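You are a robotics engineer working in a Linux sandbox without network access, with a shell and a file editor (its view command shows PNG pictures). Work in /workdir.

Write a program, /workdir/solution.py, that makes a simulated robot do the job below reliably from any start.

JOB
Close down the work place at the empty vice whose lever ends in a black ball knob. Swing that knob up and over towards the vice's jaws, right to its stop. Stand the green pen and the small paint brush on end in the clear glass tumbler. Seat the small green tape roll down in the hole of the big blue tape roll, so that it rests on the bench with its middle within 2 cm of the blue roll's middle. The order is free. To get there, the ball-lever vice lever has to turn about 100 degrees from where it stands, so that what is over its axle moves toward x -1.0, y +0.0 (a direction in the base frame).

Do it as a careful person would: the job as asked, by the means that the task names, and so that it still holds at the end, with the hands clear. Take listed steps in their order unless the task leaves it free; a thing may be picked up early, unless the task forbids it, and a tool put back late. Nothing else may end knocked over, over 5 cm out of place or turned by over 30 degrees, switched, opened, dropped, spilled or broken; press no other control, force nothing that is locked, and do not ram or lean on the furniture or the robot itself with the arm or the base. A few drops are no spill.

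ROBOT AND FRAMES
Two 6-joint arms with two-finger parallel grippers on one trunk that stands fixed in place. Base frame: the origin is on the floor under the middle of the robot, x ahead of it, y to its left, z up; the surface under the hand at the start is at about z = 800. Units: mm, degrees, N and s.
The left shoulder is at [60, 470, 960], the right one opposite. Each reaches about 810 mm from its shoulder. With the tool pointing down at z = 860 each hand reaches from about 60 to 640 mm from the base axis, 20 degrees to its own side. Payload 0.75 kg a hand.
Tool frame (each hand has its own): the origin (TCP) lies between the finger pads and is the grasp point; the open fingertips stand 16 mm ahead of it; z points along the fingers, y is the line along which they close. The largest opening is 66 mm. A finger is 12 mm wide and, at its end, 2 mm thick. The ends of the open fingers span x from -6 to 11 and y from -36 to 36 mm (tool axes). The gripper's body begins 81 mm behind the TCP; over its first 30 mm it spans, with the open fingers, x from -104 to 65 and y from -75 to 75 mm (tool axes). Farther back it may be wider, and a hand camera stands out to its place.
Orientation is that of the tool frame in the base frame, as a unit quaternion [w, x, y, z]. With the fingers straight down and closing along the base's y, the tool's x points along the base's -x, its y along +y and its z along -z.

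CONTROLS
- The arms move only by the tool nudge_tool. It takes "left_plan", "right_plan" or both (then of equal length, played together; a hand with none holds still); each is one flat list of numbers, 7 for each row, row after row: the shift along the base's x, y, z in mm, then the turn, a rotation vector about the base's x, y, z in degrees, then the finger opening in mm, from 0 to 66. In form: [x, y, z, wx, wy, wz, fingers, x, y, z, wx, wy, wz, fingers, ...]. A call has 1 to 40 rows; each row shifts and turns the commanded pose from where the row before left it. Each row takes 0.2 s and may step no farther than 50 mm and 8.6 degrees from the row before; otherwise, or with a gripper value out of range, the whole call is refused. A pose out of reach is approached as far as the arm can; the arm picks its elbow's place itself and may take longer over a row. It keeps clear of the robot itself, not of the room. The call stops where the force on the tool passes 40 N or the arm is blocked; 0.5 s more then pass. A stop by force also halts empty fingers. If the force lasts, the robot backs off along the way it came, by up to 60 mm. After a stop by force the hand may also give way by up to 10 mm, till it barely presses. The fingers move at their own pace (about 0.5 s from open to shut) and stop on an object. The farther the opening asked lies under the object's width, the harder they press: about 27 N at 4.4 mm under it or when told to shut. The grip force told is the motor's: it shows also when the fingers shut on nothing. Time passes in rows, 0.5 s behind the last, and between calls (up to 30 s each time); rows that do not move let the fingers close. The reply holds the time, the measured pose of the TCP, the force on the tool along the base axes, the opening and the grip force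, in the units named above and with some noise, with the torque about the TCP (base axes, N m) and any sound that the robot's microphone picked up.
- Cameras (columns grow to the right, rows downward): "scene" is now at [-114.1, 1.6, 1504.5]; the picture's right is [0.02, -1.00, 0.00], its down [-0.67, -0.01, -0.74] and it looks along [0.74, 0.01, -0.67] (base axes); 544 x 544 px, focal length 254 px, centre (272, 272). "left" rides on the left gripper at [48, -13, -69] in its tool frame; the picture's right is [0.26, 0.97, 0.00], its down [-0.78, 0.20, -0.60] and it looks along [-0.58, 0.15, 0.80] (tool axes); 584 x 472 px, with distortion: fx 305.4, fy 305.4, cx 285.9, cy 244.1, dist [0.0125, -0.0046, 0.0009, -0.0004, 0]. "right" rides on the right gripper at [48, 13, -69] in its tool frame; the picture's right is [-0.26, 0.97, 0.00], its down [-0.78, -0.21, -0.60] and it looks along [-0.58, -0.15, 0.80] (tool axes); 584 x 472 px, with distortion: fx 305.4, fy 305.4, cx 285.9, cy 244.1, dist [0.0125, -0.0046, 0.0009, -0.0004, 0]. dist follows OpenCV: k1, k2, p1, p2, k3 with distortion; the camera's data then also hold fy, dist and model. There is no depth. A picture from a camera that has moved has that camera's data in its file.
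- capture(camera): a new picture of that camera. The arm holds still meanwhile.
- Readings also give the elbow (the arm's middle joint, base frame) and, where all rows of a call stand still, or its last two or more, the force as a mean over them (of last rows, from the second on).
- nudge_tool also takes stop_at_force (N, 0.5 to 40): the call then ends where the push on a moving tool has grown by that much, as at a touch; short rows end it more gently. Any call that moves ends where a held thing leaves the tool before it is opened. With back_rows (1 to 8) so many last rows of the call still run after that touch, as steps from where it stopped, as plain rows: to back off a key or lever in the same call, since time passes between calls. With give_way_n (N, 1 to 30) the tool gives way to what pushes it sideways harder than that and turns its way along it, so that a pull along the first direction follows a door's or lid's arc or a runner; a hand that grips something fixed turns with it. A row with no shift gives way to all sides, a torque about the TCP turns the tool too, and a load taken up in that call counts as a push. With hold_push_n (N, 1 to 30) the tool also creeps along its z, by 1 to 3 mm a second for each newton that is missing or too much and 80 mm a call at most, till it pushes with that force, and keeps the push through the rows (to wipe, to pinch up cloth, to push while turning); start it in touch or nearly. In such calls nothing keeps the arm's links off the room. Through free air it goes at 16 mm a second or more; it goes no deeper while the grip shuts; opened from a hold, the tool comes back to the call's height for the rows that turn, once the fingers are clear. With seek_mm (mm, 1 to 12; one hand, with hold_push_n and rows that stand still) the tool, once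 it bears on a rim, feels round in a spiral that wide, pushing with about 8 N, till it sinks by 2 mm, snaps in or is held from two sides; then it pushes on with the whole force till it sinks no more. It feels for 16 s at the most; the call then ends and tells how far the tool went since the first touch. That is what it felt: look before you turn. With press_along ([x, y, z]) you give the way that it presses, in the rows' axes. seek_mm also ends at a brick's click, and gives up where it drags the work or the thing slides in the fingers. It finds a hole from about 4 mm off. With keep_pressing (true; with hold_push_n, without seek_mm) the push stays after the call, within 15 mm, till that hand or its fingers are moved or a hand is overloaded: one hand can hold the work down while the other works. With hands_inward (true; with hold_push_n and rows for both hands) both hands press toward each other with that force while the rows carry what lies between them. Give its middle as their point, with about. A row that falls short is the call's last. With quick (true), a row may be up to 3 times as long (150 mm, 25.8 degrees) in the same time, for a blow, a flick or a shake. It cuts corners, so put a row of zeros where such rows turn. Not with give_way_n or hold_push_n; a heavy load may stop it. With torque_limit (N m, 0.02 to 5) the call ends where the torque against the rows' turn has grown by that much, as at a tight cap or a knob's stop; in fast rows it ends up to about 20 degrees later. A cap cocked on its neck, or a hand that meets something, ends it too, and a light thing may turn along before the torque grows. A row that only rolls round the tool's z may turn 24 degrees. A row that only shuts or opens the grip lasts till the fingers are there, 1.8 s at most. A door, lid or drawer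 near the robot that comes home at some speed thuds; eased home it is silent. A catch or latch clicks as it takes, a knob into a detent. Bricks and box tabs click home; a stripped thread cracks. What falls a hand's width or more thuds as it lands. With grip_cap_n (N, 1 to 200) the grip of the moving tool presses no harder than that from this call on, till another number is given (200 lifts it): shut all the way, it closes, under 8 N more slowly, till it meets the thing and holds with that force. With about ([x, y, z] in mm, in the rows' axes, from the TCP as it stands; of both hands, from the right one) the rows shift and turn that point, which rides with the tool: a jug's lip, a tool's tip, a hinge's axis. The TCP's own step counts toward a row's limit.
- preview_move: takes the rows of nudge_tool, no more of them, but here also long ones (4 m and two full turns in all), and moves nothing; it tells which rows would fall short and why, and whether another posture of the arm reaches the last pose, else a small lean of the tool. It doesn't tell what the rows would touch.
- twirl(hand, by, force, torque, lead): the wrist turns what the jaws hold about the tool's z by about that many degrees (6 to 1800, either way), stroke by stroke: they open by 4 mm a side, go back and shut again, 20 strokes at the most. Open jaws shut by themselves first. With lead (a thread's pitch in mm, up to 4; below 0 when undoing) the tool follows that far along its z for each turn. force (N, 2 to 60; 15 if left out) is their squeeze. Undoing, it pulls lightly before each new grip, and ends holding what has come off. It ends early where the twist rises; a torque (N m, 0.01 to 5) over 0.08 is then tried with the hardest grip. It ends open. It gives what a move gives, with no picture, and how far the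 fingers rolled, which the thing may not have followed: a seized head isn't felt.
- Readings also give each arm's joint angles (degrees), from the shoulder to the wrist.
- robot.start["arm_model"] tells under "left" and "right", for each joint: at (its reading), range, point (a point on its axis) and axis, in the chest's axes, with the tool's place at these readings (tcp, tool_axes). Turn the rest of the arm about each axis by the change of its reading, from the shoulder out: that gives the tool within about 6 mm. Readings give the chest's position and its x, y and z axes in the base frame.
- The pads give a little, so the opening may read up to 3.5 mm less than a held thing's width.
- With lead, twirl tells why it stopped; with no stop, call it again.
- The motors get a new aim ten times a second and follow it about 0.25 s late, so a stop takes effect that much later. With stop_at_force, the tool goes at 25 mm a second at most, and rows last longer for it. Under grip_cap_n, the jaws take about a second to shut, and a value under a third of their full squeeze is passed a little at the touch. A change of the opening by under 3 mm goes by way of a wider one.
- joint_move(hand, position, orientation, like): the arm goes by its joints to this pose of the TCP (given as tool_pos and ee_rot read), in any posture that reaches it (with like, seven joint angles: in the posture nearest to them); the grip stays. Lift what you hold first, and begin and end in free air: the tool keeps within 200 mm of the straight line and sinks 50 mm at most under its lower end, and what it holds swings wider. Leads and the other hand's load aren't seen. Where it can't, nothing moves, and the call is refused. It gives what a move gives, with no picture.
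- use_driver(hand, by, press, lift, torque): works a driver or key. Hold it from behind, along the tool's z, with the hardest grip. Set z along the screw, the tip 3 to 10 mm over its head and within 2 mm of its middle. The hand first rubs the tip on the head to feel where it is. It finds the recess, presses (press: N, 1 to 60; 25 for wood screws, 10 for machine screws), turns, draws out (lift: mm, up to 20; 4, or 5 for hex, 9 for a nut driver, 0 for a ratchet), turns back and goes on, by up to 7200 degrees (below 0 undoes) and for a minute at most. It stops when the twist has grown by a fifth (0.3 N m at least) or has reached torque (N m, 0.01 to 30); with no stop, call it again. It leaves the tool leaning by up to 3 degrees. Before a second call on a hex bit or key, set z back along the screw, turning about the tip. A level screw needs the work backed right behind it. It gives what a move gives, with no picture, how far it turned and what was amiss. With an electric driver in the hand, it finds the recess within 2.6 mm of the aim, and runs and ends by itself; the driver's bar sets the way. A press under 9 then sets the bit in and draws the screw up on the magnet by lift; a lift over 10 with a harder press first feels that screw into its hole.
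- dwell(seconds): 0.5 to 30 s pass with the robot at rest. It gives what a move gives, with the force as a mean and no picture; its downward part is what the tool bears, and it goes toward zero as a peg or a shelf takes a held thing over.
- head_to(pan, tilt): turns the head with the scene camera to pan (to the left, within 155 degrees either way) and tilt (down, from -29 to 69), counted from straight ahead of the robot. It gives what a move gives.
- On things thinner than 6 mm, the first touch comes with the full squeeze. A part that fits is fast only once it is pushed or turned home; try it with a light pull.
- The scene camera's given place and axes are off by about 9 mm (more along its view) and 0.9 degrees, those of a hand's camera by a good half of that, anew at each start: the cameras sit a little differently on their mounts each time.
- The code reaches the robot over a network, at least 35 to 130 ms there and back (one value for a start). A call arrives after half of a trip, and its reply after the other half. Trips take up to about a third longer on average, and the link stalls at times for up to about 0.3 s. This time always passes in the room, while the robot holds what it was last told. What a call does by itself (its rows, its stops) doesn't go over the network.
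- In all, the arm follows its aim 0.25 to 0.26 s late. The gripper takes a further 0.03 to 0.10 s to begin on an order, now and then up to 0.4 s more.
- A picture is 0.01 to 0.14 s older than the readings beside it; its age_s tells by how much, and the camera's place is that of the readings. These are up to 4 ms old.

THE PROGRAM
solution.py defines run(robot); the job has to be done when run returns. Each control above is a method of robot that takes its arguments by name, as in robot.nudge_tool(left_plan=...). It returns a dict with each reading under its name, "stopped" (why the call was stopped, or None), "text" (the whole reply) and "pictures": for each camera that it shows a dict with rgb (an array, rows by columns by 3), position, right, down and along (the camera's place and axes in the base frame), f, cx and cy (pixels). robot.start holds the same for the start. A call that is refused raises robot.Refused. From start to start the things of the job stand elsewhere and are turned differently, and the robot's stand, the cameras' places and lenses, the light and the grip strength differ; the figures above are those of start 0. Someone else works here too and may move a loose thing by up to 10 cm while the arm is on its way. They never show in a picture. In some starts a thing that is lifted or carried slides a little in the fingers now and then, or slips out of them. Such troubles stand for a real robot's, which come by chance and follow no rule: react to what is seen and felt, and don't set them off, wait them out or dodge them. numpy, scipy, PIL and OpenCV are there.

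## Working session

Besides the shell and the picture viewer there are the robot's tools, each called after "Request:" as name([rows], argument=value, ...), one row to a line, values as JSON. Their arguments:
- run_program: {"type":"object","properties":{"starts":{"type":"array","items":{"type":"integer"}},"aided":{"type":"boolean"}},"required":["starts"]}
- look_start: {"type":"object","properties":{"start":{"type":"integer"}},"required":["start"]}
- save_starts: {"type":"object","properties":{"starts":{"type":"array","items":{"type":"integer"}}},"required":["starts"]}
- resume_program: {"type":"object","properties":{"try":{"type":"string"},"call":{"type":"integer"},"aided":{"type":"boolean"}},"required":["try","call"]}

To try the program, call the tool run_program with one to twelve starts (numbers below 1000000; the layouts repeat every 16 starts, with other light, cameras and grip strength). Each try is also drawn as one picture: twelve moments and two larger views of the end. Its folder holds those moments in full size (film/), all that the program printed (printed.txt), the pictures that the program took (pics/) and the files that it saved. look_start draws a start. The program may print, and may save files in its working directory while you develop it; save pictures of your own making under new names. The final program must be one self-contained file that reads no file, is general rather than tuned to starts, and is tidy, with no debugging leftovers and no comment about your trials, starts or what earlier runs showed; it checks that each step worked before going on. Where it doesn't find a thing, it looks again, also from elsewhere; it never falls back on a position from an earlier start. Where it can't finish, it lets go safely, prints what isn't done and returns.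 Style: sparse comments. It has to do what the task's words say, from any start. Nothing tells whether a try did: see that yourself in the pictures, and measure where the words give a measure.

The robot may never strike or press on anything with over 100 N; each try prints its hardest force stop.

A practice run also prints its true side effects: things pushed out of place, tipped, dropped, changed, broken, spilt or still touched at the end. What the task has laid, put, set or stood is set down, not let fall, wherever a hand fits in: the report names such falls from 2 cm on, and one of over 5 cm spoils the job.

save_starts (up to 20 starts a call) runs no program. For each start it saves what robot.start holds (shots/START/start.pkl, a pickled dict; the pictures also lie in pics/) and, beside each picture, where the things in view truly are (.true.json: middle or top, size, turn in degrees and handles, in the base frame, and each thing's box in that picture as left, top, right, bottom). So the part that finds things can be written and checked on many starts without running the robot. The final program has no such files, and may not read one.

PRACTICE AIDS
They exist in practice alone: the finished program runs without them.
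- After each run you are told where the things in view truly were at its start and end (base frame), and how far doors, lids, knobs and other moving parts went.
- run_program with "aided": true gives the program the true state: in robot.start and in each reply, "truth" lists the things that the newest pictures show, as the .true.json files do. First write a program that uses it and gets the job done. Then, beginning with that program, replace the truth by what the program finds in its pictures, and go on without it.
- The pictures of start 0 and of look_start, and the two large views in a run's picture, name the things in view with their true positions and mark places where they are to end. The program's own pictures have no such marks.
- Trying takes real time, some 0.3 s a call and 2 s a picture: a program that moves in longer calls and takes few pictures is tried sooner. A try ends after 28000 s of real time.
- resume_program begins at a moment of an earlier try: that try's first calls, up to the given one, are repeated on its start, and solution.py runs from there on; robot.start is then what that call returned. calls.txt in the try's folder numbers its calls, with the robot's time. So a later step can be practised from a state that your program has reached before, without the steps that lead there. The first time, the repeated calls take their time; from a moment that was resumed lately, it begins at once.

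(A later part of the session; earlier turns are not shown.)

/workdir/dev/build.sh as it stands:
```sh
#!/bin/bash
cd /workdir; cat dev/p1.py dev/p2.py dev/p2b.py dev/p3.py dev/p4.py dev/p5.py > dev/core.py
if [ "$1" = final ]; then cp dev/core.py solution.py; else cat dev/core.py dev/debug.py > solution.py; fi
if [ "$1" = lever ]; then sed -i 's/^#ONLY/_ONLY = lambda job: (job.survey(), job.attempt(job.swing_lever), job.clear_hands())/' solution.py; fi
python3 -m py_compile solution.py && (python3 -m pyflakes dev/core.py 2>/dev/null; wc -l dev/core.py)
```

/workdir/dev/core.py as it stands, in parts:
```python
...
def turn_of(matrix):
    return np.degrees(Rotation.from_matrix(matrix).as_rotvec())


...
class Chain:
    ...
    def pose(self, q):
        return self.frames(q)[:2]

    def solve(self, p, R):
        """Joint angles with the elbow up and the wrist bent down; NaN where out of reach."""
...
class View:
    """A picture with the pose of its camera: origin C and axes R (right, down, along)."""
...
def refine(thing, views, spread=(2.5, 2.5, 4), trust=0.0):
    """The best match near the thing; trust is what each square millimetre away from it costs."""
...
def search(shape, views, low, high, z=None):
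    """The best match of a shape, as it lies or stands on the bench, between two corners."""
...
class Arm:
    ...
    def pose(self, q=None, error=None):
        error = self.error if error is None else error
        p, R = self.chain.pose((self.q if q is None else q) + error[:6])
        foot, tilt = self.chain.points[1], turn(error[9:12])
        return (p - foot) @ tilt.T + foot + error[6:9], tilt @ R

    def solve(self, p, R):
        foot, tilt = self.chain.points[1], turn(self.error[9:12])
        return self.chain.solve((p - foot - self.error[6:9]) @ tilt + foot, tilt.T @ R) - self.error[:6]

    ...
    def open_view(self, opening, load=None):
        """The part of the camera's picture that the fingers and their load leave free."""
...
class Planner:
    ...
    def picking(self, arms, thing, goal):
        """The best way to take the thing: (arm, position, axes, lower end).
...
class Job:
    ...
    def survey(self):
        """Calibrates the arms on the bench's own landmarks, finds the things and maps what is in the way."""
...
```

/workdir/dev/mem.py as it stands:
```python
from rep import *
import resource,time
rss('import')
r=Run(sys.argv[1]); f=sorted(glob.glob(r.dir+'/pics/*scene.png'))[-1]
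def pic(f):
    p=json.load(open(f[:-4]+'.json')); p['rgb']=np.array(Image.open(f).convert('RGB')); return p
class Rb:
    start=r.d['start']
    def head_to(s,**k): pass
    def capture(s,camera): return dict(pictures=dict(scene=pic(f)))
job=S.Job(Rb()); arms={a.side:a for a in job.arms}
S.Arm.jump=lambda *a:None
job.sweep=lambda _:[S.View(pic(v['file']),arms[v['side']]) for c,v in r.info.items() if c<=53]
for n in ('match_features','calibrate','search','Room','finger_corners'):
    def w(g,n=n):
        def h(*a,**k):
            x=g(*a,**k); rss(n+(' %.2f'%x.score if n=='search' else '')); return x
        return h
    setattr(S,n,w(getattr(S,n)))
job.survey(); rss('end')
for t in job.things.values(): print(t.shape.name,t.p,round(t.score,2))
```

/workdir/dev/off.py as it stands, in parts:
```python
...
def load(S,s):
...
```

Request:
resume_program(try="036_start2019", call=101, aided=true)

```text
start 2019: the program ran to its end; ended at 170 s after 2 calls; force stops 0; side effects: tape is still touched; picture: runs/037_start2019/film.png
truly, at the start (base frame, mm): ball-lever vice lever middle [620.0, 113.0, 924.0], turned to 100.0 degrees (shut 0.0, open 100.0); green pen middle [419.0, -120.0, 804.0], turned 29.0 degrees; tumbler middle [294.0, -99.0, 846.0], turned 12.0 degrees; paint brush middle [271.0, -269.0, 806.0], turned 73.0 degrees; insulating tape middle [254.0, 438.0, 809.0], turned -168.0 degrees; slotted stator middle [391.0, -610.0, 908.0], turned -117.0 degrees; ball-lever vice jaw middle [433.0, 113.0, 879.0], slid to -12.0 (shut -14.0, open 2.0); masking tape middle [261.0, 236.0, 812.0], turned 180.0 degrees; slotted stator middle [395.0, -610.0, 836.0], turned -170.0 degrees; insulation slip middle [394.0, 165.0, 800.0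], turned 170.0 degrees; wound stator middle [478.0, 408.0, 898.0], turned -179.0 degrees; wound stator middle [434.0, 409.0, 861.0], turned 179.0 degrees; wound stator middle [522.0, 409.0, 935.0], turned 91.0 degrees; wound stator middle [390.0, 408.0, 824.0], turned -89.0 degrees; wound stator middle [566.0, 408.0, 972.0], turned -90.0 degrees; copper coil hank middle [585.0, -380.0, 833.0], turned 175.0 degrees
truly, at the end (base frame, mm): ball-lever vice lever middle [620.0, 113.0, 924.0], turned to 100.0 degrees (shut 0.0, open 100.0); green pen middle [419.0, -120.0, 804.0], turned 29.0 degrees; tumbler middle [294.0, -99.0, 846.0], turned 12.0 degrees; paint brush middle [271.0, -269.0, 806.0], turned 73.0 degrees; insulating tape middle [282.0, 345.0, 810.0], turned -163.0 degrees; masking tape middle [261.0, 236.0, 812.0], turned 180.0 degrees; wound stator middle [390.0, 408.0, 824.0], turned -89.0 degrees; wound stator middle [434.0, 409.0, 861.0], turned 179.0 degrees; wound stator middle [383.0, 500.0, 824.0], turned -90.0 degrees; wound stator middle [478.0, 407.0, 824.0], turned 179.0 degrees; insulation slip middle [394.0, 165.0, 800.0], turned 170.0 degrees; wound stator middle [478.0, 408.0, 898.0], turned -179.0 degrees; wound stator middle [471.0, 500.0, 898.0], turned -88.0 degrees; wound stator middle [522.0, 409.0, 861.0], turned 178.0 degrees; wound stator middle [522.0, 409.0, 935.0], turned 91.0 degrees; ball-lever vice jaw middle [433.0, 113.0, 879.0], slid to -12.0 (shut -14.0, open 2.0)
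truly, parts that move: ball-lever vice lever turns from 0 (shut) to 100 (open) degrees: 100 at the start, 100 to 100 on the way, 100 at the end; ball-lever vice jaw slides from -14 (shut) to 2 (open) mm: -12 at the start, -12 to -12 on the way, -12 at the end
clock: 169.6
left_tool_pos: [265.7, 340.8, 836.0]
left_ee_rot: [0.013, 0.829, -0.559, 0.026]
left_ft_force: [3.4, 4.9, 27.2]
left_wrist_torque: [0.11, 0.89, -0.17]
left_opening: 29.1
left_gripper_force: 0.0
left_joint angles: [30.8, -4.2, 0.0, 143.7, 2.6, 37.5, 140.8]
left_elbow: [91.9, 451.2, 1264.1]
right_tool_pos: [259.0, -481.2, 1154.1]
right_ee_rot: [0.007, -0.001, 1.0, -0.003]
right_ft_force: [0.3, 0.2, -0.2]
right_wrist_torque: [0.0, -0.01, 0.02]
right_opening: 65.9
right_gripper_force: 0.1
right_joint angles: [-3.0, -27.6, 0.0, 98.1, -0.2, 108.8, -3.2]
right_elbow: [-26.1, -466.1, 1253.0]
left joints allow a turn about the tool's z of: [310.0, -30.0]
chest position: [-0.2, -0.2, 960.2]
chest axes: [[1.0, 0.0, 0.0003], [0.0, 1.0, 0.0002], [-0.0003, -0.0002, 1.0]]
head pan, tilt: [0.0, 45.0]
[[-175.0, 175.0], [-104.0, 70.0], [0.0, 0.0], [2.0, 178.0], [-175.0, 175.0], [-105.0, 126.0], [-175.0, 175.0]]
every row is in reach
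[('insulating tape', [282.0, 345.0, 810.0], -163.0, 1), ('masking tape', [261.0, 236.0, 812.0], 180.0, 0)]
```

```bash
cd /workdir && cat > solution.py <<'E'
def show(tag, r):
    print(tag, r['left_tool_pos'], r['left_joint angles'], r['left_ft_force'], r['stopped'], [l for l in r['text'].split('\n') if ':' not in l[:22] and 'allow' not in l])
def run(robot):
    show('start', robot.start)
    for d in ([-8, 0, 0], [-8, 0, 0], [16, 0, 0], [0, 8, 0], [0, -16, 0]):
        print(robot.preview_move(left_plan=d + [0, 0, 0, 29.4])['text'][:300])
        show(d, robot.nudge_tool(left_plan=d + [0, 0, 0, 29.4] + [0, 0, 0, 0, 0, 0, 29.4]))
E
python3 - <<'E'
import json
for n in ('081','110','133','155','178','286','439'):
    j=json.load(open(f'/workdir/runs/036_start2019/pics/{n}_left.json')); print(n,{k:j[k] for k in j if k in('position','along','right')})
E
```

```text
081 {'position': [287.5, 392.1, 935.8], 'right': [-0.9587, -0.2824, -0.0318], 'along': [-0.1309, 0.5384, -0.8325]}
110 {'position': [291.6, 304.8, 945.7], 'right': [-0.8031, -0.5959, 0.0057], 'along': [-0.3235, 0.4277, -0.8441]}
133 {'position': [293.1, 301.7, 943.8], 'right': [-0.8067, -0.5908, 0.0122], 'along': [-0.3329, 0.4374, -0.8354]}
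155 {'position': [294.3, 299.0, 944.3], 'right': [-0.8024, -0.5967, 0.0118], 'along': [-0.333, 0.4313, -0.8385]}
178 {'position': [295.3, 296.8, 946.2], 'right': [-0.806, -0.5918, 0.0125], 'along': [-0.3285, 0.4296, -0.8412]}
286 {'position': [287.9, 284.4, 943.2], 'right': [-0.9592, -0.2825, -0.0069], 'along': [-0.1489, 0.5261, -0.8374]}
439 {'position': [279.5, 277.1, 938.8], 'right': [-0.9593, -0.2825, -0.0113], 'along': [-0.1446, 0.5245, -0.8391]}
```

Request:
resume_program(try="036_start2019", call=89)

```text
start 2019: the program ran to its end; ended at 159 s after 10 calls; force stops 0; side effects: none; picture: runs/038_start2019/film.png
truly, at the start (base frame, mm): ball-lever vice lever middle [620.0, 113.0, 924.0], turned to 100.0 degrees (shut 0.0, open 100.0); green pen middle [419.0, -120.0, 804.0], turned 29.0 degrees; tumbler middle [294.0, -99.0, 846.0], turned 12.0 degrees; paint brush middle [271.0, -269.0, 806.0], turned 73.0 degrees; insulating tape middle [254.0, 438.0, 809.0], turned -168.0 degrees; slotted stator middle [391.0, -610.0, 908.0], turned -117.0 degrees; ball-lever vice jaw middle [433.0, 113.0, 879.0], slid to -12.0 (shut -14.0, open 2.0); masking tape middle [261.0, 236.0, 812.0], turned 180.0 degrees; slotted stator middle [395.0, -610.0, 836.0], turned -170.0 degrees; insulation slip middle [394.0, 165.0, 800.0], turned 170.0 degrees; wound stator middle [478.0, 408.0, 898.0], turned -179.0 degrees; wound stator middle [434.0, 409.0, 861.0], turned 179.0 degrees; wound stator middle [522.0, 409.0, 935.0], turned 91.0 degrees; wound stator middle [390.0, 408.0, 824.0], turned -89.0 degrees; wound stator middle [566.0, 408.0, 972.0], turned -90.0 degrees; copper coil hank middle [585.0, -380.0, 833.0], turned 175.0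 degrees
truly, at the end (base frame, mm): ball-lever vice lever middle [620.0, 113.0, 924.0], turned to 100.0 degrees (shut 0.0, open 100.0); green pen middle [419.0, -120.0, 804.0], turned 29.0 degrees; tumbler middle [294.0, -99.0, 846.0], turned 12.0 degrees; paint brush middle [271.0, -269.0, 806.0], turned 73.0 degrees; insulating tape middle [280.0, 348.0, 809.0], turned -163.0 degrees; masking tape middle [261.0, 236.0, 812.0], turned 180.0 degrees; wound stator middle [390.0, 408.0, 824.0], turned -89.0 degrees; wound stator middle [434.0, 409.0, 861.0], turned 179.0 degrees; wound stator middle [383.0, 500.0, 824.0], turned -90.0 degrees; wound stator middle [427.0, 499.0, 861.0], turned -91.0 degrees; wound stator middle [478.0, 408.0, 898.0], turned -179.0 degrees; wound stator middle [478.0, 407.0, 824.0], turned 179.0 degrees; insulation slip middle [394.0, 165.0, 800.0], turned 170.0 degrees; wound stator middle [471.0, 500.0, 898.0], turned -88.0 degrees; wound stator middle [471.0, 500.0, 824.0], turned 178.0 degrees; wound stator middle [522.0, 409.0, 861.0], turned 178.0 degrees
truly, parts that move: ball-lever vice lever turns from 0 (shut) to 100 (open) degrees: 100 at the start, 100 to 100 on the way, 100 at the end; ball-lever vice jaw slides from -14 (shut) to 2 (open) mm: -12 at the start, -12 to -12 on the way, -12 at the end
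start [267.5, 343.3, 875.0] [29.8, -11.4, 0.0, 141.1, 2.6, 46.7, 141.1] [-0.2, -1.2, 7.7] None []
every row is in reach
[-8, 0, 0] [259.9, 345.7, 870.6] [30.3, -11.4, 0.0, 142.2, 2.6, 46.6, 141.9] [9.3, -3.7, 1.3] None []
every row is in reach
[-8, 0, 0] [250.7, 346.3, 868.8] [31.4, -12.4, 0.0, 143.6, 2.6, 46.6, 143.2] [11.9, -5.0, -1.6] None []
every row is in reach
[16, 0, 0] [262.7, 346.9, 871.7] [29.8, -11.5, 0.0, 142.0, 2.6, 46.5, 141.4] [-10.6, 4.5, 1.3] None []
every row is in reach
[0, 8, 0] [266.4, 353.1, 871.6] [27.9, -11.5, 0.0, 142.0, 2.6, 46.5, 139.4] [2.9, -4.4, 1.6] None []
every row is in reach
[0, -16, 0] [263.8, 340.3, 871.0] [30.9, -10.5, 0.0, 141.2, 2.6, 46.5, 142.7] [-6.9, 7.2, 1.2] None []
```

```bash
cd /workdir && dev/build.sh final >/dev/null; cat dev/mem.py; ls shots | head -30 | tr '\n' ' '; cat runs/036_start2019/pics/110_left.json
```

```text
from rep import *
import resource,time
rss('import')
r=Run(sys.argv[1]); f=sorted(glob.glob(r.dir+'/pics/*scene.png'))[-1]
def pic(f):
    p=json.load(open(f[:-4]+'.json')); p['rgb']=np.array(Image.open(f).convert('RGB')); return p
class Rb:
    start=r.d['start']
    def head_to(s,**k): pass
    def capture(s,camera): return dict(pictures=dict(scene=pic(f)))
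job=S.Job(Rb()); arms={a.side:a for a in job.arms}
S.Arm.jump=lambda *a:None
job.sweep=lambda _:[S.View(pic(v['file']),arms[v['side']]) for c,v in r.info.items() if c<=53]
for n in ('match_features','calibrate','search','Room','finger_corners'):
    def w(g,n=n):
        def h(*a,**k):
            x=g(*a,**k); rss(n+(' %.2f'%x.score if n=='search' else '')); return x
        return h
    setattr(S,n,w(getattr(S,n)))
job.survey(); rss('end')
for t in job.things.values(): print(t.shape.name,t.p,round(t.score,2))
0 1 10 11 12 13 14 15 2 3 4 5 6 7 8 9 {"position": [291.6, 304.8, 945.7], "right": [-0.8031, -0.5959, 0.0057], "down": [-0.5005, 0.6797, 0.5362], "along": [-0.3235, 0.4277, -0.8441], "f": 305.4, "cx": 285.9, "cy": 244.1, "fy": 305.4, "dist": [0.0125, -0.0046, 0.0009, -0.0004, 0], "model": "radial", "age_s": 0.037}
```

Request:
save_starts(starts=[2019,4053])

```text
shots/2019: start.pkl, pics/000_scene.true.json, pics/000_right.true.json, pics/000_left.true.json
shots/4053: start.pkl, pics/000_scene.true.json, pics/000_right.true.json, pics/000_left.true.json
```

```bash
cd /workdir && export OMP_NUM_THREADS=1 && cat > dev/off.py <<'E'
"""Offline survey from a clean-build try; needs shots/<start>/start.pkl."""
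import sys, glob, json, pickle, os, numpy as np
from PIL import Image
sys.path.insert(0, '/workdir/dev'); import core as S
np.set_printoptions(precision=1, suppress=True, linewidth=200)
def pic(f):
    p = json.load(open(f[:-4] + '.json')); p['rgb'] = np.array(Image.open(f).convert('RGB')); return p
def load(name):
    d = glob.glob(f'/workdir/runs/{name}')[0]; st = pickle.load(open(f"/workdir/shots/{d.split('start')[1]}/start.pkl", 'rb'))
    files = {int(os.path.basename(f).split('_')[0]): f for f in glob.glob(d + '/pics/*.png') if not os.path.basename(f).startswith('000')}
    order = sorted(files)
    class Rb:
        start = st
        def head_to(s, **k): pass
        def capture(s, camera): return dict(pictures=dict(scene=pic(files[order[0]])))
    job = S.Job(Rb()); arms = {a.side: a for a in job.arms}; S.Arm.jump = lambda *a: None
    def view(n, distance=300, opening=66., past=None):
        a = arms[files[n][:-4].split('_')[-1]]; v = S.View(pic(files[n]), a, distance)
        if a.corners is not None: v.free = a.open_view(opening, past)
        return v
    job.sweep = lambda _: [view(n) for n in order[1:25]]
    job.survey()
    return job, view, files
E
cat > dev/t2019.py <<'E'
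from off import *
job, view, files = load('036_start2019'); arm = job.arms[0]
for t in job.things.values(): print(t.shape.name, t.p, round(t.score, 2))
print('errors', arm.error)
G = S.GREEN_ROLL
for trio, c in (((99, 101, 103), 110), ((122, 124, 126), 133), ((144, 146, 149), 155), ((275, 277, 279), 286), ((433, 435, 437), 439)):
    vs = [view(n, 180) for n in trio]; t = S.search(G, vs, np.array([240, 290.]), np.array([330, 390.]), 819.)
    arm.grip = 29.4
    _, p, R, _ = job.plan.picking([arm], t, job.things[S.BLUE_ROLL])
    v = view(c, 135, 29.4); seen = S.refine(t, [v], (2, 2, 1e-3), 0.002); P, A = arm.pose(v.q)
    print(c, 'inspect', t.p, '%.2f' % t.score, 'confirm', seen.p, '%.2f' % seen.score, 'plan', p, 'hover at', P, 'miss', P - p - [0, 0, 40], 'turn', S.turn_of(A @ R.T), 'q', v.q, 'dq', (v.q - arm.solve(p + 40 * S.UP, R)))
    if c == 110:
        w, x, y, z = [0.013, 0.829, -0.559, 0.026]; q = arm.chain.solve(np.array([265.7, 340.8, 836.0]), S.Rotation.from_quat([x, y, z, w]).as_matrix())
        P, A = arm.pose(q); print('   landed', P, 'roll in tool', A.T @ (seen.p - P), 'planned', R.T @ (t.p - p), 'dq', q - arm.solve(p, R))
        w89 = np.array([29.8, -11.4, 141.1, 2.6, 46.7, 141.1]); print('   call 89', arm.pose(w89)[0] - p)
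E
cd dev && python3 t2019.py
```

```text
green roll [247.8 441.6 818. ] 0.85
blue roll [257.8 239.  824.8] 0.68
tumbler [296.3 -94.8 892.7] 0.67
brush [ 267.4 -290.7  810. ] 0.83
pen [ 416.6 -117.   803.7] 0.91
ball knob [ 735.1  124.1 1000.8] 0.65
errors [-0.2  0.8 -0.3 -2.4  2.4 -0.2  0.8 -0.3  1.2  0.1 -0.1  0.   3.4 -3.1 -1.6 -0.1  0.8 -0.1]
110 inspect [273.8 354.1 818.8] 0.96 confirm [273.3 354.5 818.8] 0.90 plan [251.5 345.9 825.3] hover at [262.4 349.7 872.5] miss [11.   3.8  7.2] turn [-0.5 -0.6  0.1] q [ 30.7 -11.2 141.3   2.7  46.2 140.6] dq [-2.3 -0.3 -1.5  0.1  1.  -2.3]
   landed [262.5 349.8 834.8] roll in tool [ -0.7 -11.8  16. ] planned [  0.  -23.8   6.5] dq [-2.3 -0.7 -2.   0.1  2.8 -2.3]
   call 89 [13.1  7.3 48.6]
133 inspect [275.9 350.6 819.3] 0.97 confirm [275.8 350.7 819.3] 0.90 plan [253.5 342.5 825.8] hover at [263.2 347.5 871.4] miss [9.7 5.1 5.6] turn [ 0.1  0.2 -0.3] q [ 31.1 -10.1 140.4   2.7  47.  140.6] dq [-2.3  0.2 -1.7  0.1  1.6 -2.7]
155 inspect [276.9 348.3 818.7] 0.97 confirm [276.7 348.8 818.7] 0.90 plan [254.5 340.2 825.2] hover at [264.5 344.3 871.6] miss [9.9 4.1 6.4] turn [-0.2 -0.1  0.1] q [ 31.6  -9.9 140.1   2.8  46.7 141.4] dq [-2.2  0.  -1.6  0.1  1.5 -2.2]
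286 inspect [287.2 331.7 818.5] 0.97 confirm [288.2 332.5 818.5] 0.90 plan [263.4 331.7 825. ] hover at [273.4 337.6 870.4] miss [10.   5.9  5.5] turn [-0.1  0.2 -0.1] q [ 31.8  -7.5 137.9   2.8  46.8 121.3] dq [-2.5  0.1 -1.5  0.2  1.5 -2.8]
439 inspect [289.3 330.4 818.6] 0.97 confirm [289.6 330.8 818.6] 0.89 plan [265.5 330.4 825.1] hover at [265.7 330.2 865.9] miss [ 0.2 -0.1  0.8] turn [-0.1 -0.2 -0.2] q [ 34.3  -7.5 139.    2.6  45.3 123.9] dq [ 0.  -0.2  0.1 -0.  -0.1 -0.2]
```

```bash
cd /workdir; cmp solution.py dev/bak029/solution_final.py && echo same; ls runs | tail -15; cat dev/p3.py
```

```text
same
035_start86
036_start1002
036_start10155
036_start11172
036_start12189
036_start2019
036_start3036
036_start4053
036_start5070
036_start6087
036_start7104
036_start8121
036_start9138
037_start2019
038_start2019


# ---------------------------------------------------------------- arms

# Joint offsets, shift and tilt of the arm's foot, shift and tilt of its camera.
ERROR_SPREAD = np.array([1.5, 1, 1, 3, 3, 3, 3, 3, 3, 0.15, 0.15, 0.15, 6, 6, 6, 0.5, 0.5, 0.5])

# The gripper as spheres (x, y, z, radius) in the tool frame; the finger's y counts from its pad.
BODY = np.array([[x, y, -94, 13] for x in (-12, 12) for y in np.linspace(-62, 62, 7)]
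                + [[x, 0, -104, 25] for x in (-82, -60, -38)] + [[47, y, -88, 20] for y in (-13, 13)]
                + [[35, 0, -115, 25], [0, 0, -125, 40], [0, 0, -160, 36], [0, 0, -200, 42]], float)
CLAW = np.array([[x * min(5 + 0.31 * d, 24), y * min(2 + 0.39 * d, 26), TIP - d, 0]
                 for d in (0, 10, 22, 36, 50, 62, 78) for x, y in ((-1, 0), (1, 0), (-1, 1), (0, 1), (1, 1))])


def hand_spheres(opening):
    claw = CLAW + [0, opening / 2, 0, 0]
    return np.vstack([BODY, claw, claw * [1, -1, 1, 1]])


def between(stations, count):
    legs = [np.linspace(a, b, count, endpoint=False) for a, b in zip(stations, stations[1:])]
    return np.vstack(legs + [stations[-1]])


class Arm:
    """One arm. Joint angles are as the motors read them; poses are the true ones."""

    def __init__(self, robot, side):
        self.robot, self.side = robot, side
        self.sign = 1 if side == 'left' else -1
        self.reply = robot.start
        self.chain = Chain(robot.start['arm_model'][side], np.array(robot.start['chest position']))
        self.error = np.zeros(len(ERROR_SPREAD))
        self.eye = View(robot.start['pictures'][side])
        p, R = self.chain.pose(self.q)
        self.mount = R.T @ (self.eye.C - p), R.T @ self.eye.R
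        self.aim = self.load = self.corners = self.way_out = None
        self.grip = OPEN
        self.drag = np.zeros((2, 6))

    @property
    def q(self):
        w, x, y, z = self.reply[self.side + '_ee_rot']
        p = np.array(self.reply[self.side + '_tool_pos'])
        return self.chain.solve(p, Rotation.from_quat([x, y, z, w]).as_matrix())

    @property
    def opening(self):
        return self.reply[self.side + '_opening']

    @property
    def force(self):
        return norm(self.reply[self.side + '_ft_force'])

    def pose(self, q=None, error=None):
        error = self.error if error is None else error
        p, R = self.chain.pose((self.q if q is None else q) + error[:6])
        foot, tilt = self.chain.points[1], turn(error[9:12])
        return (p - foot) @ tilt.T + foot + error[6:9], tilt @ R

    def solve(self, p, R):
        foot, tilt = self.chain.points[1], turn(self.error[9:12])
        return self.chain.solve((p - foot - self.error[6:9]) @ tilt + foot, tilt.T @ R) - self.error[:6]

    def strain(self, q):
        """Grows near joint limits, a straight elbow and a straight wrist; infinite beyond them."""
        low = np.maximum(self.chain.low, [-180, -180, 22, -150, 7, -180])
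        high = np.minimum(self.chain.high, [180, 180, 180, 150, 180, 180])
        room = np.nan_to_num(np.minimum(q - low, high - q), nan=-1)
        soft = (np.maximum(1 - room / [10, 10, 25, 60, 25, 12], 0) ** 2).sum(-1)
        return np.where(room.min(-1) > 2, 3 * soft, np.inf)

    # The hand camera.

    def lens(self, error=None):
        error = self.error[12:] if error is None else error
        return self.mount[0] + error[:3], turn(error[3:]) @ self.mount[1]

    def camera(self, q, error=None):
        error = self.error if error is None else error
        (p, R), (offset, axes) = self.pose(q, error), self.lens(error[12:])
        return p + R @ offset, R @ axes

    def camera_slopes(self, q):
        C, R = self.camera(q)
        changed = [self.camera(q, self.error + 0.01 * e) for e in np.eye(len(self.error))]
        return np.stack([np.c_[c - C, turn_of(r @ np.swapaxes(R, 1, 2))] for c, r in changed], -1) / 0.01

    def sight_fingers(self, views):
        """Places the camera on the gripper by where it sees the open fingertips."""
        self.corners = self.eye.flat(finger_corners(views))
        self.error[12:15] = least_squares(lambda shift: self.corner_misfit(np.r_[shift, 0, 0, 0]), np.zeros(3)).x
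        for v in views:
            v.free = self.open_view(OPEN)

    def corner_misfit(self, error):
        offset, axes = self.lens(error)
        local = (np.array([[5, -OPEN / 2, TIP], [5, OPEN / 2, TIP]]) - offset) @ axes
        return 300 * (local[:, :2] / local[:, 2:] - self.corners).ravel()

    def open_view(self, opening, load=None):
        """The part of the camera's picture that the fingers and their load leave free."""
        hidden = np.zeros_like(self.eye.grey)
        offset, axes = self.lens()
        for side in (-1, 1):
            local = ((FINGER + [0, opening / 2, 0]) * [1, side, 1] - offset) @ axes
            outline = cv2.convexHull(self.eye.pixels(local).astype(np.int32))
            cv2.fillConvexPoly(hidden, outline, 1)
            cv2.polylines(hidden, [outline], True, 1, 7)
        for *centre, radius in load.spheres() if load else ():
            local = (centre + (radius + 2) * np.vstack([heading(np.arange(0, 360, 30)), UP, -UP]) - offset) @ axes
            if local[:, 2].min() > 15:
                cv2.fillConvexPoly(hidden, cv2.convexHull(self.eye.pixels(local).astype(np.int32)), 1)
        return 1 - hidden

    def look(self, distance=300, past=None):
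        """A picture of what lies at about that distance, beyond the load if one is given."""
        view = View(self.robot.capture(camera=self.side)['pictures'][self.side], self, distance)
        view.free = self.open_view(self.opening, past)
        return view

    # Motion.

    def lead(self, q, way):
        """How far the command must lie beyond q to carry the arm's weight and overcome its friction that way."""
        p, R, axes, points = self.chain.frames(q)
        torque = np.zeros(q.shape)
        masses = (points[..., 2, :], 0.8, 2), (points[..., 4, :], 0.6, 3), (p - 110 * R[..., 2], 0.75, 6)
        for centre, mass, count in masses:
            moments = np.cross(centre[..., None, :] - points, -0.0098 * mass * UP)
            torque[..., :count] += (axes * moments).sum(-1)[..., :count]
        sag = torque * [0, 0.175, 0, 0.6, 0, 0] + [0, 0.09, 0.32, 0, 0, 0]
        friction = np.abs(torque) * [0, 0.075, 0, 0, 0, 0] + [0.15, 0.52, 0.4, 0.12, 0.2, 0.22]
        return way * friction - sag + (self.drag[0] * (1 - way) + self.drag[1] * (1 + way)) / 2

    def command(self, control, **arguments):
        try:
            self.reply = getattr(self.robot, control)(**arguments)
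        except self.robot.Refused as refusal:
            raise Trouble(f'the {self.side} arm refused: {refusal}') from refusal
        if self.reply['stopped']:
            self.aim = None
            raise Trouble(f"the {self.side} arm stopped: {self.reply['stopped']}")

    def jump(self, q):
        """A joint move, after which the commanded pose is known."""
        aim = q + self.lead(q, 0)
        p, R = self.chain.pose(aim)
        x, y, z, w = Rotation.from_matrix(R).as_quat()
        self.command('joint_move', hand=self.side, position=p.tolist(), orientation=[w, x, y, z],
                     like=np.insert(aim, 2, 0).tolist())
        self.aim = aim

    def steps(self, path):
        p, R = self.chain.pose(path)
        return np.c_[np.diff(p, axis=0), turn_of(R[1:] @ np.swapaxes(R[:-1], 1, 2))]

    def send(self, aims):
        if self.aim is None:
            self.jump(self.q)
        path = np.vstack([self.aim, aims])
        rows = self.steps(path)
        parts = np.maximum(norm(rows[:, :3]) / 44, norm(rows[:, 3:]) / 7.8).astype(int) + 1
        path = np.vstack([between(pair, n)[:-1] for pair, n in zip(zip(path, path[1:]), parts)] + [path[-1]])
        rows = np.c_[self.steps(path), np.full(len(path) - 1, self.grip)]
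        for chunk in np.array_split(rows, (len(rows) + 39) // 40):
            self.command('nudge_tool', **{self.side + '_plan': chunk.ravel().tolist()})
        self.aim = path[-1]

    def follow(self, path, pace=32.0, learn=True):
        """Leads the joints through the path, at most pace millimetres a row."""
        path = between(np.vstack([self.q, path]), 8)
        if not np.isfinite(path).all():
            raise Trouble('the way is out of reach')
        rows = self.steps(path)
        length = np.r_[0, np.cumsum(np.maximum(norm(rows[:, :3]), 4.6 * norm(rows[:, 3:])) + 1e-9)]
        share = np.cumsum(np.r_[0, 0.5, np.ones(int(length[-1] / pace)), 0.5, 0.15])
        path = np.stack([np.interp(share / share[-1] * length[-1], length, joint) for joint in path.T], 1)
        way = np.clip(np.diff(path, axis=0) / np.diff(share)[:, None] / 0.04, -1, 1)
        aims = path[1:] + self.lead(path[1:], way)
        self.send(np.vstack([aims, aims[-1]]))
        for side in (0, 1) if learn else ():
            moved = way[-1] * (2 * side - 1) > 0.9
            self.drag[side] = np.clip(self.drag[side] + 0.7 * moved * (path[-1] - self.q), -0.7, 0.7)

    def straight(self, p, R=None):
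        start, axes = self.pose()
        share = np.linspace(0, 1, 9)[1:, None]
        change = turn_of((axes if R is None else R) @ axes.T)
        return self.solve(start + share * (p - start), turn(share * change) @ axes)

    def settle(self, p, R, tolerance=1.0, tries=4, learn=True):
        """Corrects until the tool is at the pose; returns how far off it stays."""
        for _ in range(tries):
            if norm(self.pose()[0] - p) < tolerance:
                break
            self.follow(self.solve(p, R), learn=learn)
        return norm(self.pose()[0] - p)

    def glide(self, p, R=None, pace=14.0, learn=True):
        self.follow(self.straight(p, R), pace, learn)

    def lower(self, p, R, pace=14.0):
        self.glide(p, R, pace)
        if self.pose()[0][2] > p[2] + 10:
            raise Trouble(f'something holds the {self.side} hand up')

    def squeeze(self, grip):
        """Moves the fingers while the joints rest."""
        self.grip = float(np.clip(grip, 0, OPEN))
        self.send(np.tile(self.q + self.lead(self.q, 0), (6, 1)))

    def withdraw(self):
        """Leaves a tight place by the way noted on entering it, as far as the arm reaches."""
        if self.way_out:
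            (up, back), (p, R) = self.way_out, self.pose()
            path = self.straight(p + up * UP - back * R[:, 2])
            path = path[np.isfinite(path).all(1).cumprod() > 0]
            if len(path):
                self.follow(path, 14)
        self.way_out = None

    def carried(self):
        p, R = self.pose()
        return Thing(self.load.shape, p + R @ self.load.p, R @ self.load.R)
```

```bash
cd /workdir; cat dev/p5.py
```

```text
# ---------------------------------------------------------------- the job

# Left hand poses over the bench, mirrored for the right one: x, y, z, yaw, pitch.
SURVEY = [(270, 470, 1070, 0, 0), (270, 340, 1060, 0, -10), (270, 210, 1060, -10, 0), (270, 80, 1060, -25, 5),
          (330, -10, 1080, -50, 30), (400, 110, 1060, -20, 5), (380, 180, 1070, -110, 0), (410, 250, 1060, 0, 0),
          (360, 250, 1060, 70, 0), (410, 380, 1070, 10, -5), (400, 500, 1070, -10, 0), (330, 400, 1080, -50, 25)]
MOST_SWEEPS = 12
LOOSE = (GREEN_ROLL, BLUE_ROLL, TUMBLER, BRUSH, PEN)
GOALS = {GREEN_ROLL: BLUE_ROLL, BRUSH: TUMBLER, PEN: TUMBLER}


class Job:
    def __init__(self, robot):
        self.robot = robot
        self.arms = [Arm(robot, 'left'), Arm(robot, 'right')]
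        self.things, self.handled, self.measured = {}, {}, {}
        self.plan = self.foot = None
        self.sweeps = 0

    # Getting about and looking.

    def home(self, arm):
        return arm.chain.solve(np.array([260.0, 480 * arm.sign, 1150]), DOWN)

    def travel(self, arm, q):
        for other in self.arms:
            if other is not arm and np.abs(other.q - self.home(other)).max() > 5:
                other.follow(self.plan.route(other, self.home(other)) if self.plan else self.home(other))
        arm.follow(self.plan.route(arm, q) if self.plan else q)

    def sweep(self, arms):
        """Pictures of the whole bench, each time from somewhat different places."""
        views, shift = [], 30 * min(self.sweeps, 1) * heading(140.0 * self.sweeps)
        self.sweeps += 1
        for arm in arms:
            for x, y, z, yaw, pitch in SURVEY:
                q = arm.chain.solve([x, y * arm.sign, z] + shift, attitude(yaw * arm.sign, pitch))
                if np.isfinite(q).all() and (not self.plan or self.plan.gap(arm, q, OPEN, load=arm.load) > 15):
                    self.travel(arm, q)
                    views.append(arm.look(past=arm.load))
        return views

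    def spot(self, shape, views, near=None, reach=0):
        """Notes the best match of a thing. A weak one serves as a place to look at from close by."""
        if shape is BALL and BALL in self.handled:
            thing = search_knob(views, self.plan.room.axle)
        elif near is None:
            thing = search(shape, views, *(((450, -500), (900, 500)) if shape is BALL else ((200, -700), (600, 700))))
        else:
            thing = search(shape, views, near[:2] - reach, near[:2] + reach, near[2])
        self.things.pop(shape, None)
        if thing.score > 0.6 * shape.enough:
            self.things[shape] = thing
            if shape is BALL and self.plan and BALL not in self.handled:
                self.plan.room.place_vice()
        return thing

    def survey(self):
        """Calibrates the arms on the bench's own landmarks, finds the things and maps what is in the way."""
        for arm in self.arms:
            arm.jump(self.home(arm))
        self.robot.head_to(pan=0, tilt=45)
        views = [View(self.robot.capture(camera='scene')['pictures']['scene'])] + self.sweep(self.arms)
        for arm in self.arms:
            arm.sight_fingers([v for v in views if v.arm is arm])
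        features = match_features(views)
        calibrate(views, self.arms, features, (0.08, 0.05, 0.025, 0.012, 0.008))
        for shape in LOOSE:
            self.spot(shape, views)
        anchors = [anchor(thing, views) for thing in self.things.values()]
        calibrate(views, self.arms, features, (0.012, 0.008), [a for a in anchors if len(a[1]) > 1])
        for shape, thing in self.things.items():
            self.things[shape] = refine(Thing(shape, np.r_[thing.p[:2], shape.z], thing.R), views)
        self.spot(BALL, views)
        self.plan = Planner(Room(views, self.things))

    def known(self, shape):
        if shape not in self.things and self.sweeps < MOST_SWEEPS:
            self.spot(shape, self.sweep([arm for arm in self.arms if arm.load] or self.arms))
        if shape not in self.things:
            raise Trouble(f'the {shape.name} is not to be seen')
        return self.things[shape]

    def nearer_arm(self, shape):
        return self.arms[0 if self.known(shape).p[1] > 0 else 1]

    def viewpoints(self, arm, thing, distance, near):
        postures = self.plan.viewpoints(arm, thing, distance, arm.q if near is None else near)
        if not postures:
            if not thing.sure:
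                del self.things[thing.shape]
            raise Trouble(f'no place to see the {thing.shape.name} from')
        return postures

    def photograph(self, arm, thing, distance, near=None):
        views, todo = [], self.viewpoints(arm, thing, distance, near)
        while todo:
            self.travel(arm, todo.pop(int(np.abs(todo - arm.q).max(1).argmin())))
            views.append(arm.look(distance, arm.load))
        return views

    def inspect(self, arm, shape, near=None):
        """Measures a thing from close by, and looks around for it if it is not where it was."""
        for distance in (180, 190, 165, 210):
            last = self.known(shape)
            views = self.photograph(arm, last, distance, near)
            thing = self.spot(shape, views, last.p, 45)
            if not thing.sure or shape.score(views[-1:], thing.p[None], thing.R)[0] < 0.4 * shape.enough:
                self.things[shape] = last
                views = self.photograph(arm, last, 290)
                self.spot(shape, views, np.r_[last.p[:2], shape.z], 45 if shape is BALL else 170)
            elif norm(thing.p - last.p) < 25:
                self.measured[shape] = arm
                return thing, views
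        raise Trouble(f'the {shape.name} is not where it seemed to be')

    def confirm(self, arm, thing, distance):
        """The thing as one picture from here shows it, at its known height; unchanged if too little of it shows."""
        view = arm.look(distance, arm.load)
        share = thing.shape.in_sight(view, thing.p, thing.R)
        if share <= GLIMPSE:
            return thing
        seen = refine(thing, [view], (2, 2, 2 if thing.shape is BALL else 1e-3), 0.002)
        if seen.score < (0.4 + 0.4 * share) * thing.shape.enough or norm(seen.p - thing.p) > 8:
            self.measured.pop(thing.shape, None)
            raise Trouble(f'the {thing.shape.name} has moved')
        return seen

    # Taking and putting.

    def holds(self, arm):
        return bool(arm.load) and 0.45 < arm.opening / arm.load.shape.width < 1.7

    def check_load(self, arm):
        """Makes sure that the load is in the fingers, and measures how it sits there."""
        load = arm.load
        if not self.holds(arm):
            raise Trouble(f'the {load.shape.name} is not in the hand')
        view, (p, R) = arm.look(100), arm.pose()

        def score(t):
            unlikely = 0.004 * np.square(t / [4, 0.5, 2]).sum(1)
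            return load.shape.score([view], p + (load.p + t) @ R.T, R @ load.R) - unlikely

        slide, value = climb(score, np.zeros(3), [4, 1, 2], 12)
        if value > 1.2 * load.shape.enough:
            arm.load = Thing(load.shape, load.p + slide, load.R, value)
        return arm.load

    def over_goal(self, arm, load, foot, start):
        """Joint angles like those in which the load will be let into its goal."""
        goal = GOALS[load.shape]
        _, p, R = self.plan.placing(arm, load, foot, self.known(goal), start)
        q = arm.solve(p + RISE[goal] * UP, R)
        return q if np.isfinite(q).all() else arm.q

    def pick(self, shape):
        goal = GOALS[shape]
        for one in (goal, shape):
            if not self.known(one).sure:
                self.inspect(self.nearer_arm(one), one)
        arm, p, R, foot = self.plan.picking(self.arms, self.known(shape), self.known(goal))
        arm.grip = OPEN
        if foot is not None and self.measured.get(goal) is not arm:
            self.inspect(arm, goal, self.over_goal(arm, in_hand(self.things[shape], p, R), foot, arm.solve(p, R)))
        thing, _ = self.inspect(arm, shape, arm.solve(p, R))
        arm, p, R, self.foot = self.plan.picking([arm], thing, self.known(goal))
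        arm.grip = shape.width + SPREAD[shape]
        self.travel(arm, arm.solve(p + HOVER * UP, R))
        arm.way_out = HOVER, 0
        arm.settle(p + HOVER * UP, R, 2)
        seen = self.confirm(arm, thing, 135)
        swivel = turn(turn_of(seen.R @ thing.R.T) * (seen.R[:, 0] @ thing.R[:, 0] > 0))
        p, R, thing = seen.p + swivel @ (p - thing.p), swivel @ R, Thing(shape, seen.p, swivel @ thing.R)
        arm.glide(p + 7 * UP, R)
        arm.settle(p + 7 * UP, R)
        arm.glide(p, R, learn=False)
        if arm.settle(p, R, 2, 1, False) > 6:
            raise Trouble(f'the fingers did not get down to the {shape.name}')
        self.handled[shape], load = arm, in_hand(thing, *arm.pose())
        arm.squeeze(0)
        arm.load = load
        del self.things[shape]
        arm.withdraw()
        self.check_load(arm)
        return arm

    def let_go(self, arm, wider, way_out):
        self.things[arm.load.shape] = arm.carried()
        width, arm.load, arm.way_out = arm.opening, None, way_out
        arm.squeeze(width + wider)
        arm.withdraw()

    def lay_down(self, arm):
        p, R = self.plan.clearing(arm, self.things.get(GOALS[arm.load.shape]))
        self.travel(arm, arm.solve(p + HOVER * UP, R))
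        arm.way_out = HOVER, 0
        arm.glide(p + UP, R, 8)
        self.let_go(arm, 14, (HOVER, 0))

    def place(self, arm):
        goal = GOALS[arm.load.shape]
        near = self.over_goal(arm, arm.load, self.foot, arm.q)
        if self.measured.get(goal) is not arm:
            self.inspect(arm, goal, near)
        elif goal is TUMBLER:
            self.travel(arm, self.viewpoints(arm, self.things[goal], 180, near)[0])
            self.confirm(arm, self.things[goal], 180)
        target, rise = self.things[goal], RISE[goal] * UP
        cost, p, R = self.plan.placing(arm, arm.load, self.foot, target, near)
        if not np.isfinite(cost):
            self.lay_down(arm)
            raise Trouble(f'no way to reach the {goal.name}')
        rest = Thing(arm.load.shape, p + R @ arm.load.p, R @ arm.load.R)
        # A long thing's foot enters near the middle of the mouth and moves aside below the rim.
        inward = (target.p - rest.p - self.foot * rest.R[:, 0]) * [0.6, 0.6, 0] if goal is TUMBLER else 0
        self.travel(arm, arm.solve(p + inward + rise, R))
        load = self.check_load(arm)
        R = rest.R @ load.R.T
        p = rest.p - R @ load.p
        arm.settle(p + inward + rise, R, 2)
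        if goal is BLUE_ROLL:
            p = p + self.confirm(arm, target, 135).p - target.p
        self.let_down(arm, goal, p, R, inward)

    def let_down(self, arm, goal, p, R, inward):
        # If the load is held up on its way down, it is taken afresh and the goal measured again.
        arm.way_out, self.foot, self.measured[goal] = (RISE[goal], 0), None, None
        if goal is TUMBLER:
            arm.lower(p + inward + (DEPTH - 18) * UP, R)
            arm.lower(p + (DEPTH - 28) * UP, R, 8)
        arm.lower(p + 20 * UP, R)
        arm.settle(p + 20 * UP, R)
        arm.glide(p, R, 8, False)
        if arm.settle(p, R, 2, 1, False) > 9:
            raise Trouble(f'the {arm.load.shape.name} did not get down into the {goal.name}')
        if goal is TUMBLER:
            self.let_go(arm, 14, (0, 55))
        else:
            self.let_go(arm, 5, arm.way_out)

    def is_put(self, shape):
        """Looks at the goal from close by: is the thing in it?"""
        arm, goal = self.handled[shape], GOALS[shape]
        arm.grip = OPEN
        target, views = self.inspect(arm, goal)
        if goal is BLUE_ROLL:
            thing = search(shape, views, target.p[:2] - 25, target.p[:2] + 25, target.p[2] - 6)
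            done = thing.sure and norm((thing.p - target.p)[:2]) < 16 and thing.p[2] < target.p[2]
        else:
            thing = search_tumbler(shape, views, target)
            done = thing.score > 0.7 * shape.enough
        if done or thing.sure:
            self.things[shape] = thing
        return done

    def put(self, shape):
        arm = next((arm for arm in self.arms if arm.load), None)
        if not arm and shape in self.handled:
            if self.is_put(shape):
                return
            self.inspect(self.nearer_arm(shape), shape)
        arm = arm or self.pick(shape)
        if self.foot is None:
            self.lay_down(arm)
            raise Trouble(f'the {shape.name} had to be laid elsewhere for a better hold')
        self.place(arm)
        if not self.is_put(shape):
            raise Trouble(f'the {shape.name} is not in the {GOALS[shape].name}')

    # The lever.

    def lever_angle(self, knob):
        x, _, z = knob - self.plan.room.axle
        return np.degrees(np.arctan2(z, x))

    def lead_knob(self, arm, path):
        """Takes the gripped knob along; returns the lever's angle."""
        try:
            arm.follow(path, 12, False)
        finally:
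            self.things[BALL] = Thing(BALL, arm.pose()[0])
        if abs(arm.opening - BALL.width) > 7:
            raise Trouble('the knob is not in the hand')
        return self.lever_angle(arm.pose()[0])

    def stroke(self, arm, knob, end, beyond=0):
        """Leads the knob to an angle, then on in small steps until it goes no farther; returns it as seen then."""
        start = self.lever_angle(knob.p)
        swing = np.linspace(start, max(end, start + 1), int(max(end - start, 0) / 9.5) + 2)
        angles = np.r_[swing, swing[-1] + np.arange(2, beyond + 1, 2)]
        axes = self.plan.swing(arm, angles)
        R = axes[0]
        self.travel(arm, arm.solve(knob.p - 50 * R[:, 2], R))
        arm.settle(knob.p - 50 * R[:, 2], R, 3, 1, False)
        p = self.confirm(arm, knob, 135).p
        self.handled[BALL], arm.way_out = arm, (0, 60)
        arm.glide(p, R, learn=False)
        arm.settle(p, R, 2.5, 2, False)
        arm.squeeze(0)
        path = arm.solve(arm.pose()[0] + LEVER * (lever_line(angles) - lever_line(start)), axes)
        angle, stalls = self.lead_knob(arm, path[1:len(swing)]), 0
        for q in path[len(swing):]:
            before, angle = angle, self.lead_knob(arm, q)
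            stalls = stalls + 1 if angle > end and angle - before < 0.8 else 0
            if stalls >= (1 if arm.force > 21 else 2):  # under a light push a stall may be mere friction
                break
        else:
            if beyond:
                raise Trouble('the lever did not come to its stop')
        arm.squeeze(OPEN)
        arm.withdraw()
        return self.inspect(arm, BALL)[0]

    def swing_lever(self):
        arm = self.nearer_arm(BALL)
        arm.grip = OPEN
        knob, _ = self.inspect(arm, BALL)
        if self.lever_angle(knob.p) < LEVER_REGRIP - 9:
            knob = self.stroke(arm, knob, LEVER_REGRIP)
        knob = self.stroke(arm, knob, LEVER_SHUT, LEVER_BEYOND)
        if self.lever_angle(knob.p) < LEVER_SHUT - 1:
            raise Trouble('the lever is not at its stop')

    # Keeping on.

    def recover(self):
        """Forgets a load that is gone, opens fingers that carry nothing and leaves tight places."""
        for arm in self.arms:
            if arm.load and not self.holds(arm):
                lost, arm.load = arm.carried(), None
                below = np.r_[lost.p[:2], lost.shape.z]
                self.things[lost.shape] = Thing(lost.shape, below, turn(bearing(lost.R[:, 0]) * UP))
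            if not arm.load and arm.grip == 0:
                arm.squeeze(arm.opening + 25)
            arm.withdraw()

    def attempt(self, step, *arguments, tries=10):
        for _ in range(tries):
            try:
                self.recover()
                step(*arguments)
                return True
            except (Trouble, ValueError, LookupError) as trouble:
                print(trouble)
        return False

    def clear_hands(self):
        for arm in self.arms:
            if arm.load:
                self.lay_down(arm)
            arm.grip = OPEN
            self.travel(arm, self.home(arm))

    def run(self):
        puts = [(f'the {shape.name} into the {goal.name}', self.put, shape) for shape, goal in GOALS.items()]
        steps = puts + [('the lever to its stop', self.swing_lever)]
        done = {name: False for name, *_ in steps}
        if self.attempt(self.survey, tries=3):
            for name, *step in steps + puts:  # the second round sees that all is still in place
                done[name] = self.attempt(*step)
                if not done[name] and not self.attempt(self.clear_hands):
                    break
        done['the hands out of the way'] = self.attempt(self.clear_hands)
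        undone = [name for name in done if not done[name]]
        print('Not done: ' + '; '.join(undone) if undone else 'The work place is closed down.')


def run(robot):
    Job(robot).run()
```

```bash
cd /workdir; export OMP_NUM_THREADS=1; cat dev/endpics.py; python3 dev/endpics.py 036_start5070 036_start6087 036_start2019 036_start4053; cat runs/036_start4053/printed.txt; ls runs/036_start4053 runs/037_start2019 runs/038_start2019
```

```text
import sys,glob,os,numpy as np
from PIL import Image, ImageDraw
ims=[]
for a in sys.argv[1:]:
    d=glob.glob(f'runs/{a}')[0]
    fs=[f for f in sorted(glob.glob(d+'/pics/*.png'),key=lambda f:int(os.path.basename(f).split('_')[0]))]
    for f in (fs[-2],fs[-8]):
        im=Image.open(f).convert('RGB').resize((438,354)); ImageDraw.Draw(im).text((4,4),a+' '+os.path.basename(f),fill=(255,255,0)); ims.append(np.array(im))
while len(ims)%4: ims.append(np.zeros_like(ims[0]))
Image.fromarray(np.vstack([np.hstack(ims[i:i+4]) for i in range(0,len(ims),4)])).save('dev/a.png')
something holds the right hand up
the pen had to be laid elsewhere for a better hold
the right arm stopped: stopped in row 12 (right hand): the held thing left the tool; the commanded pose is now the measured one
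The work place is closed down.
runs/036_start4053:
calls.txt
film
film.png
pics
printed.txt
solution.py

runs/037_start2019:
calls.txt
film
film.png
pics
printed.txt
solution.py

runs/038_start2019:
calls.txt
film
film.png
printed.txt
solution.py
```

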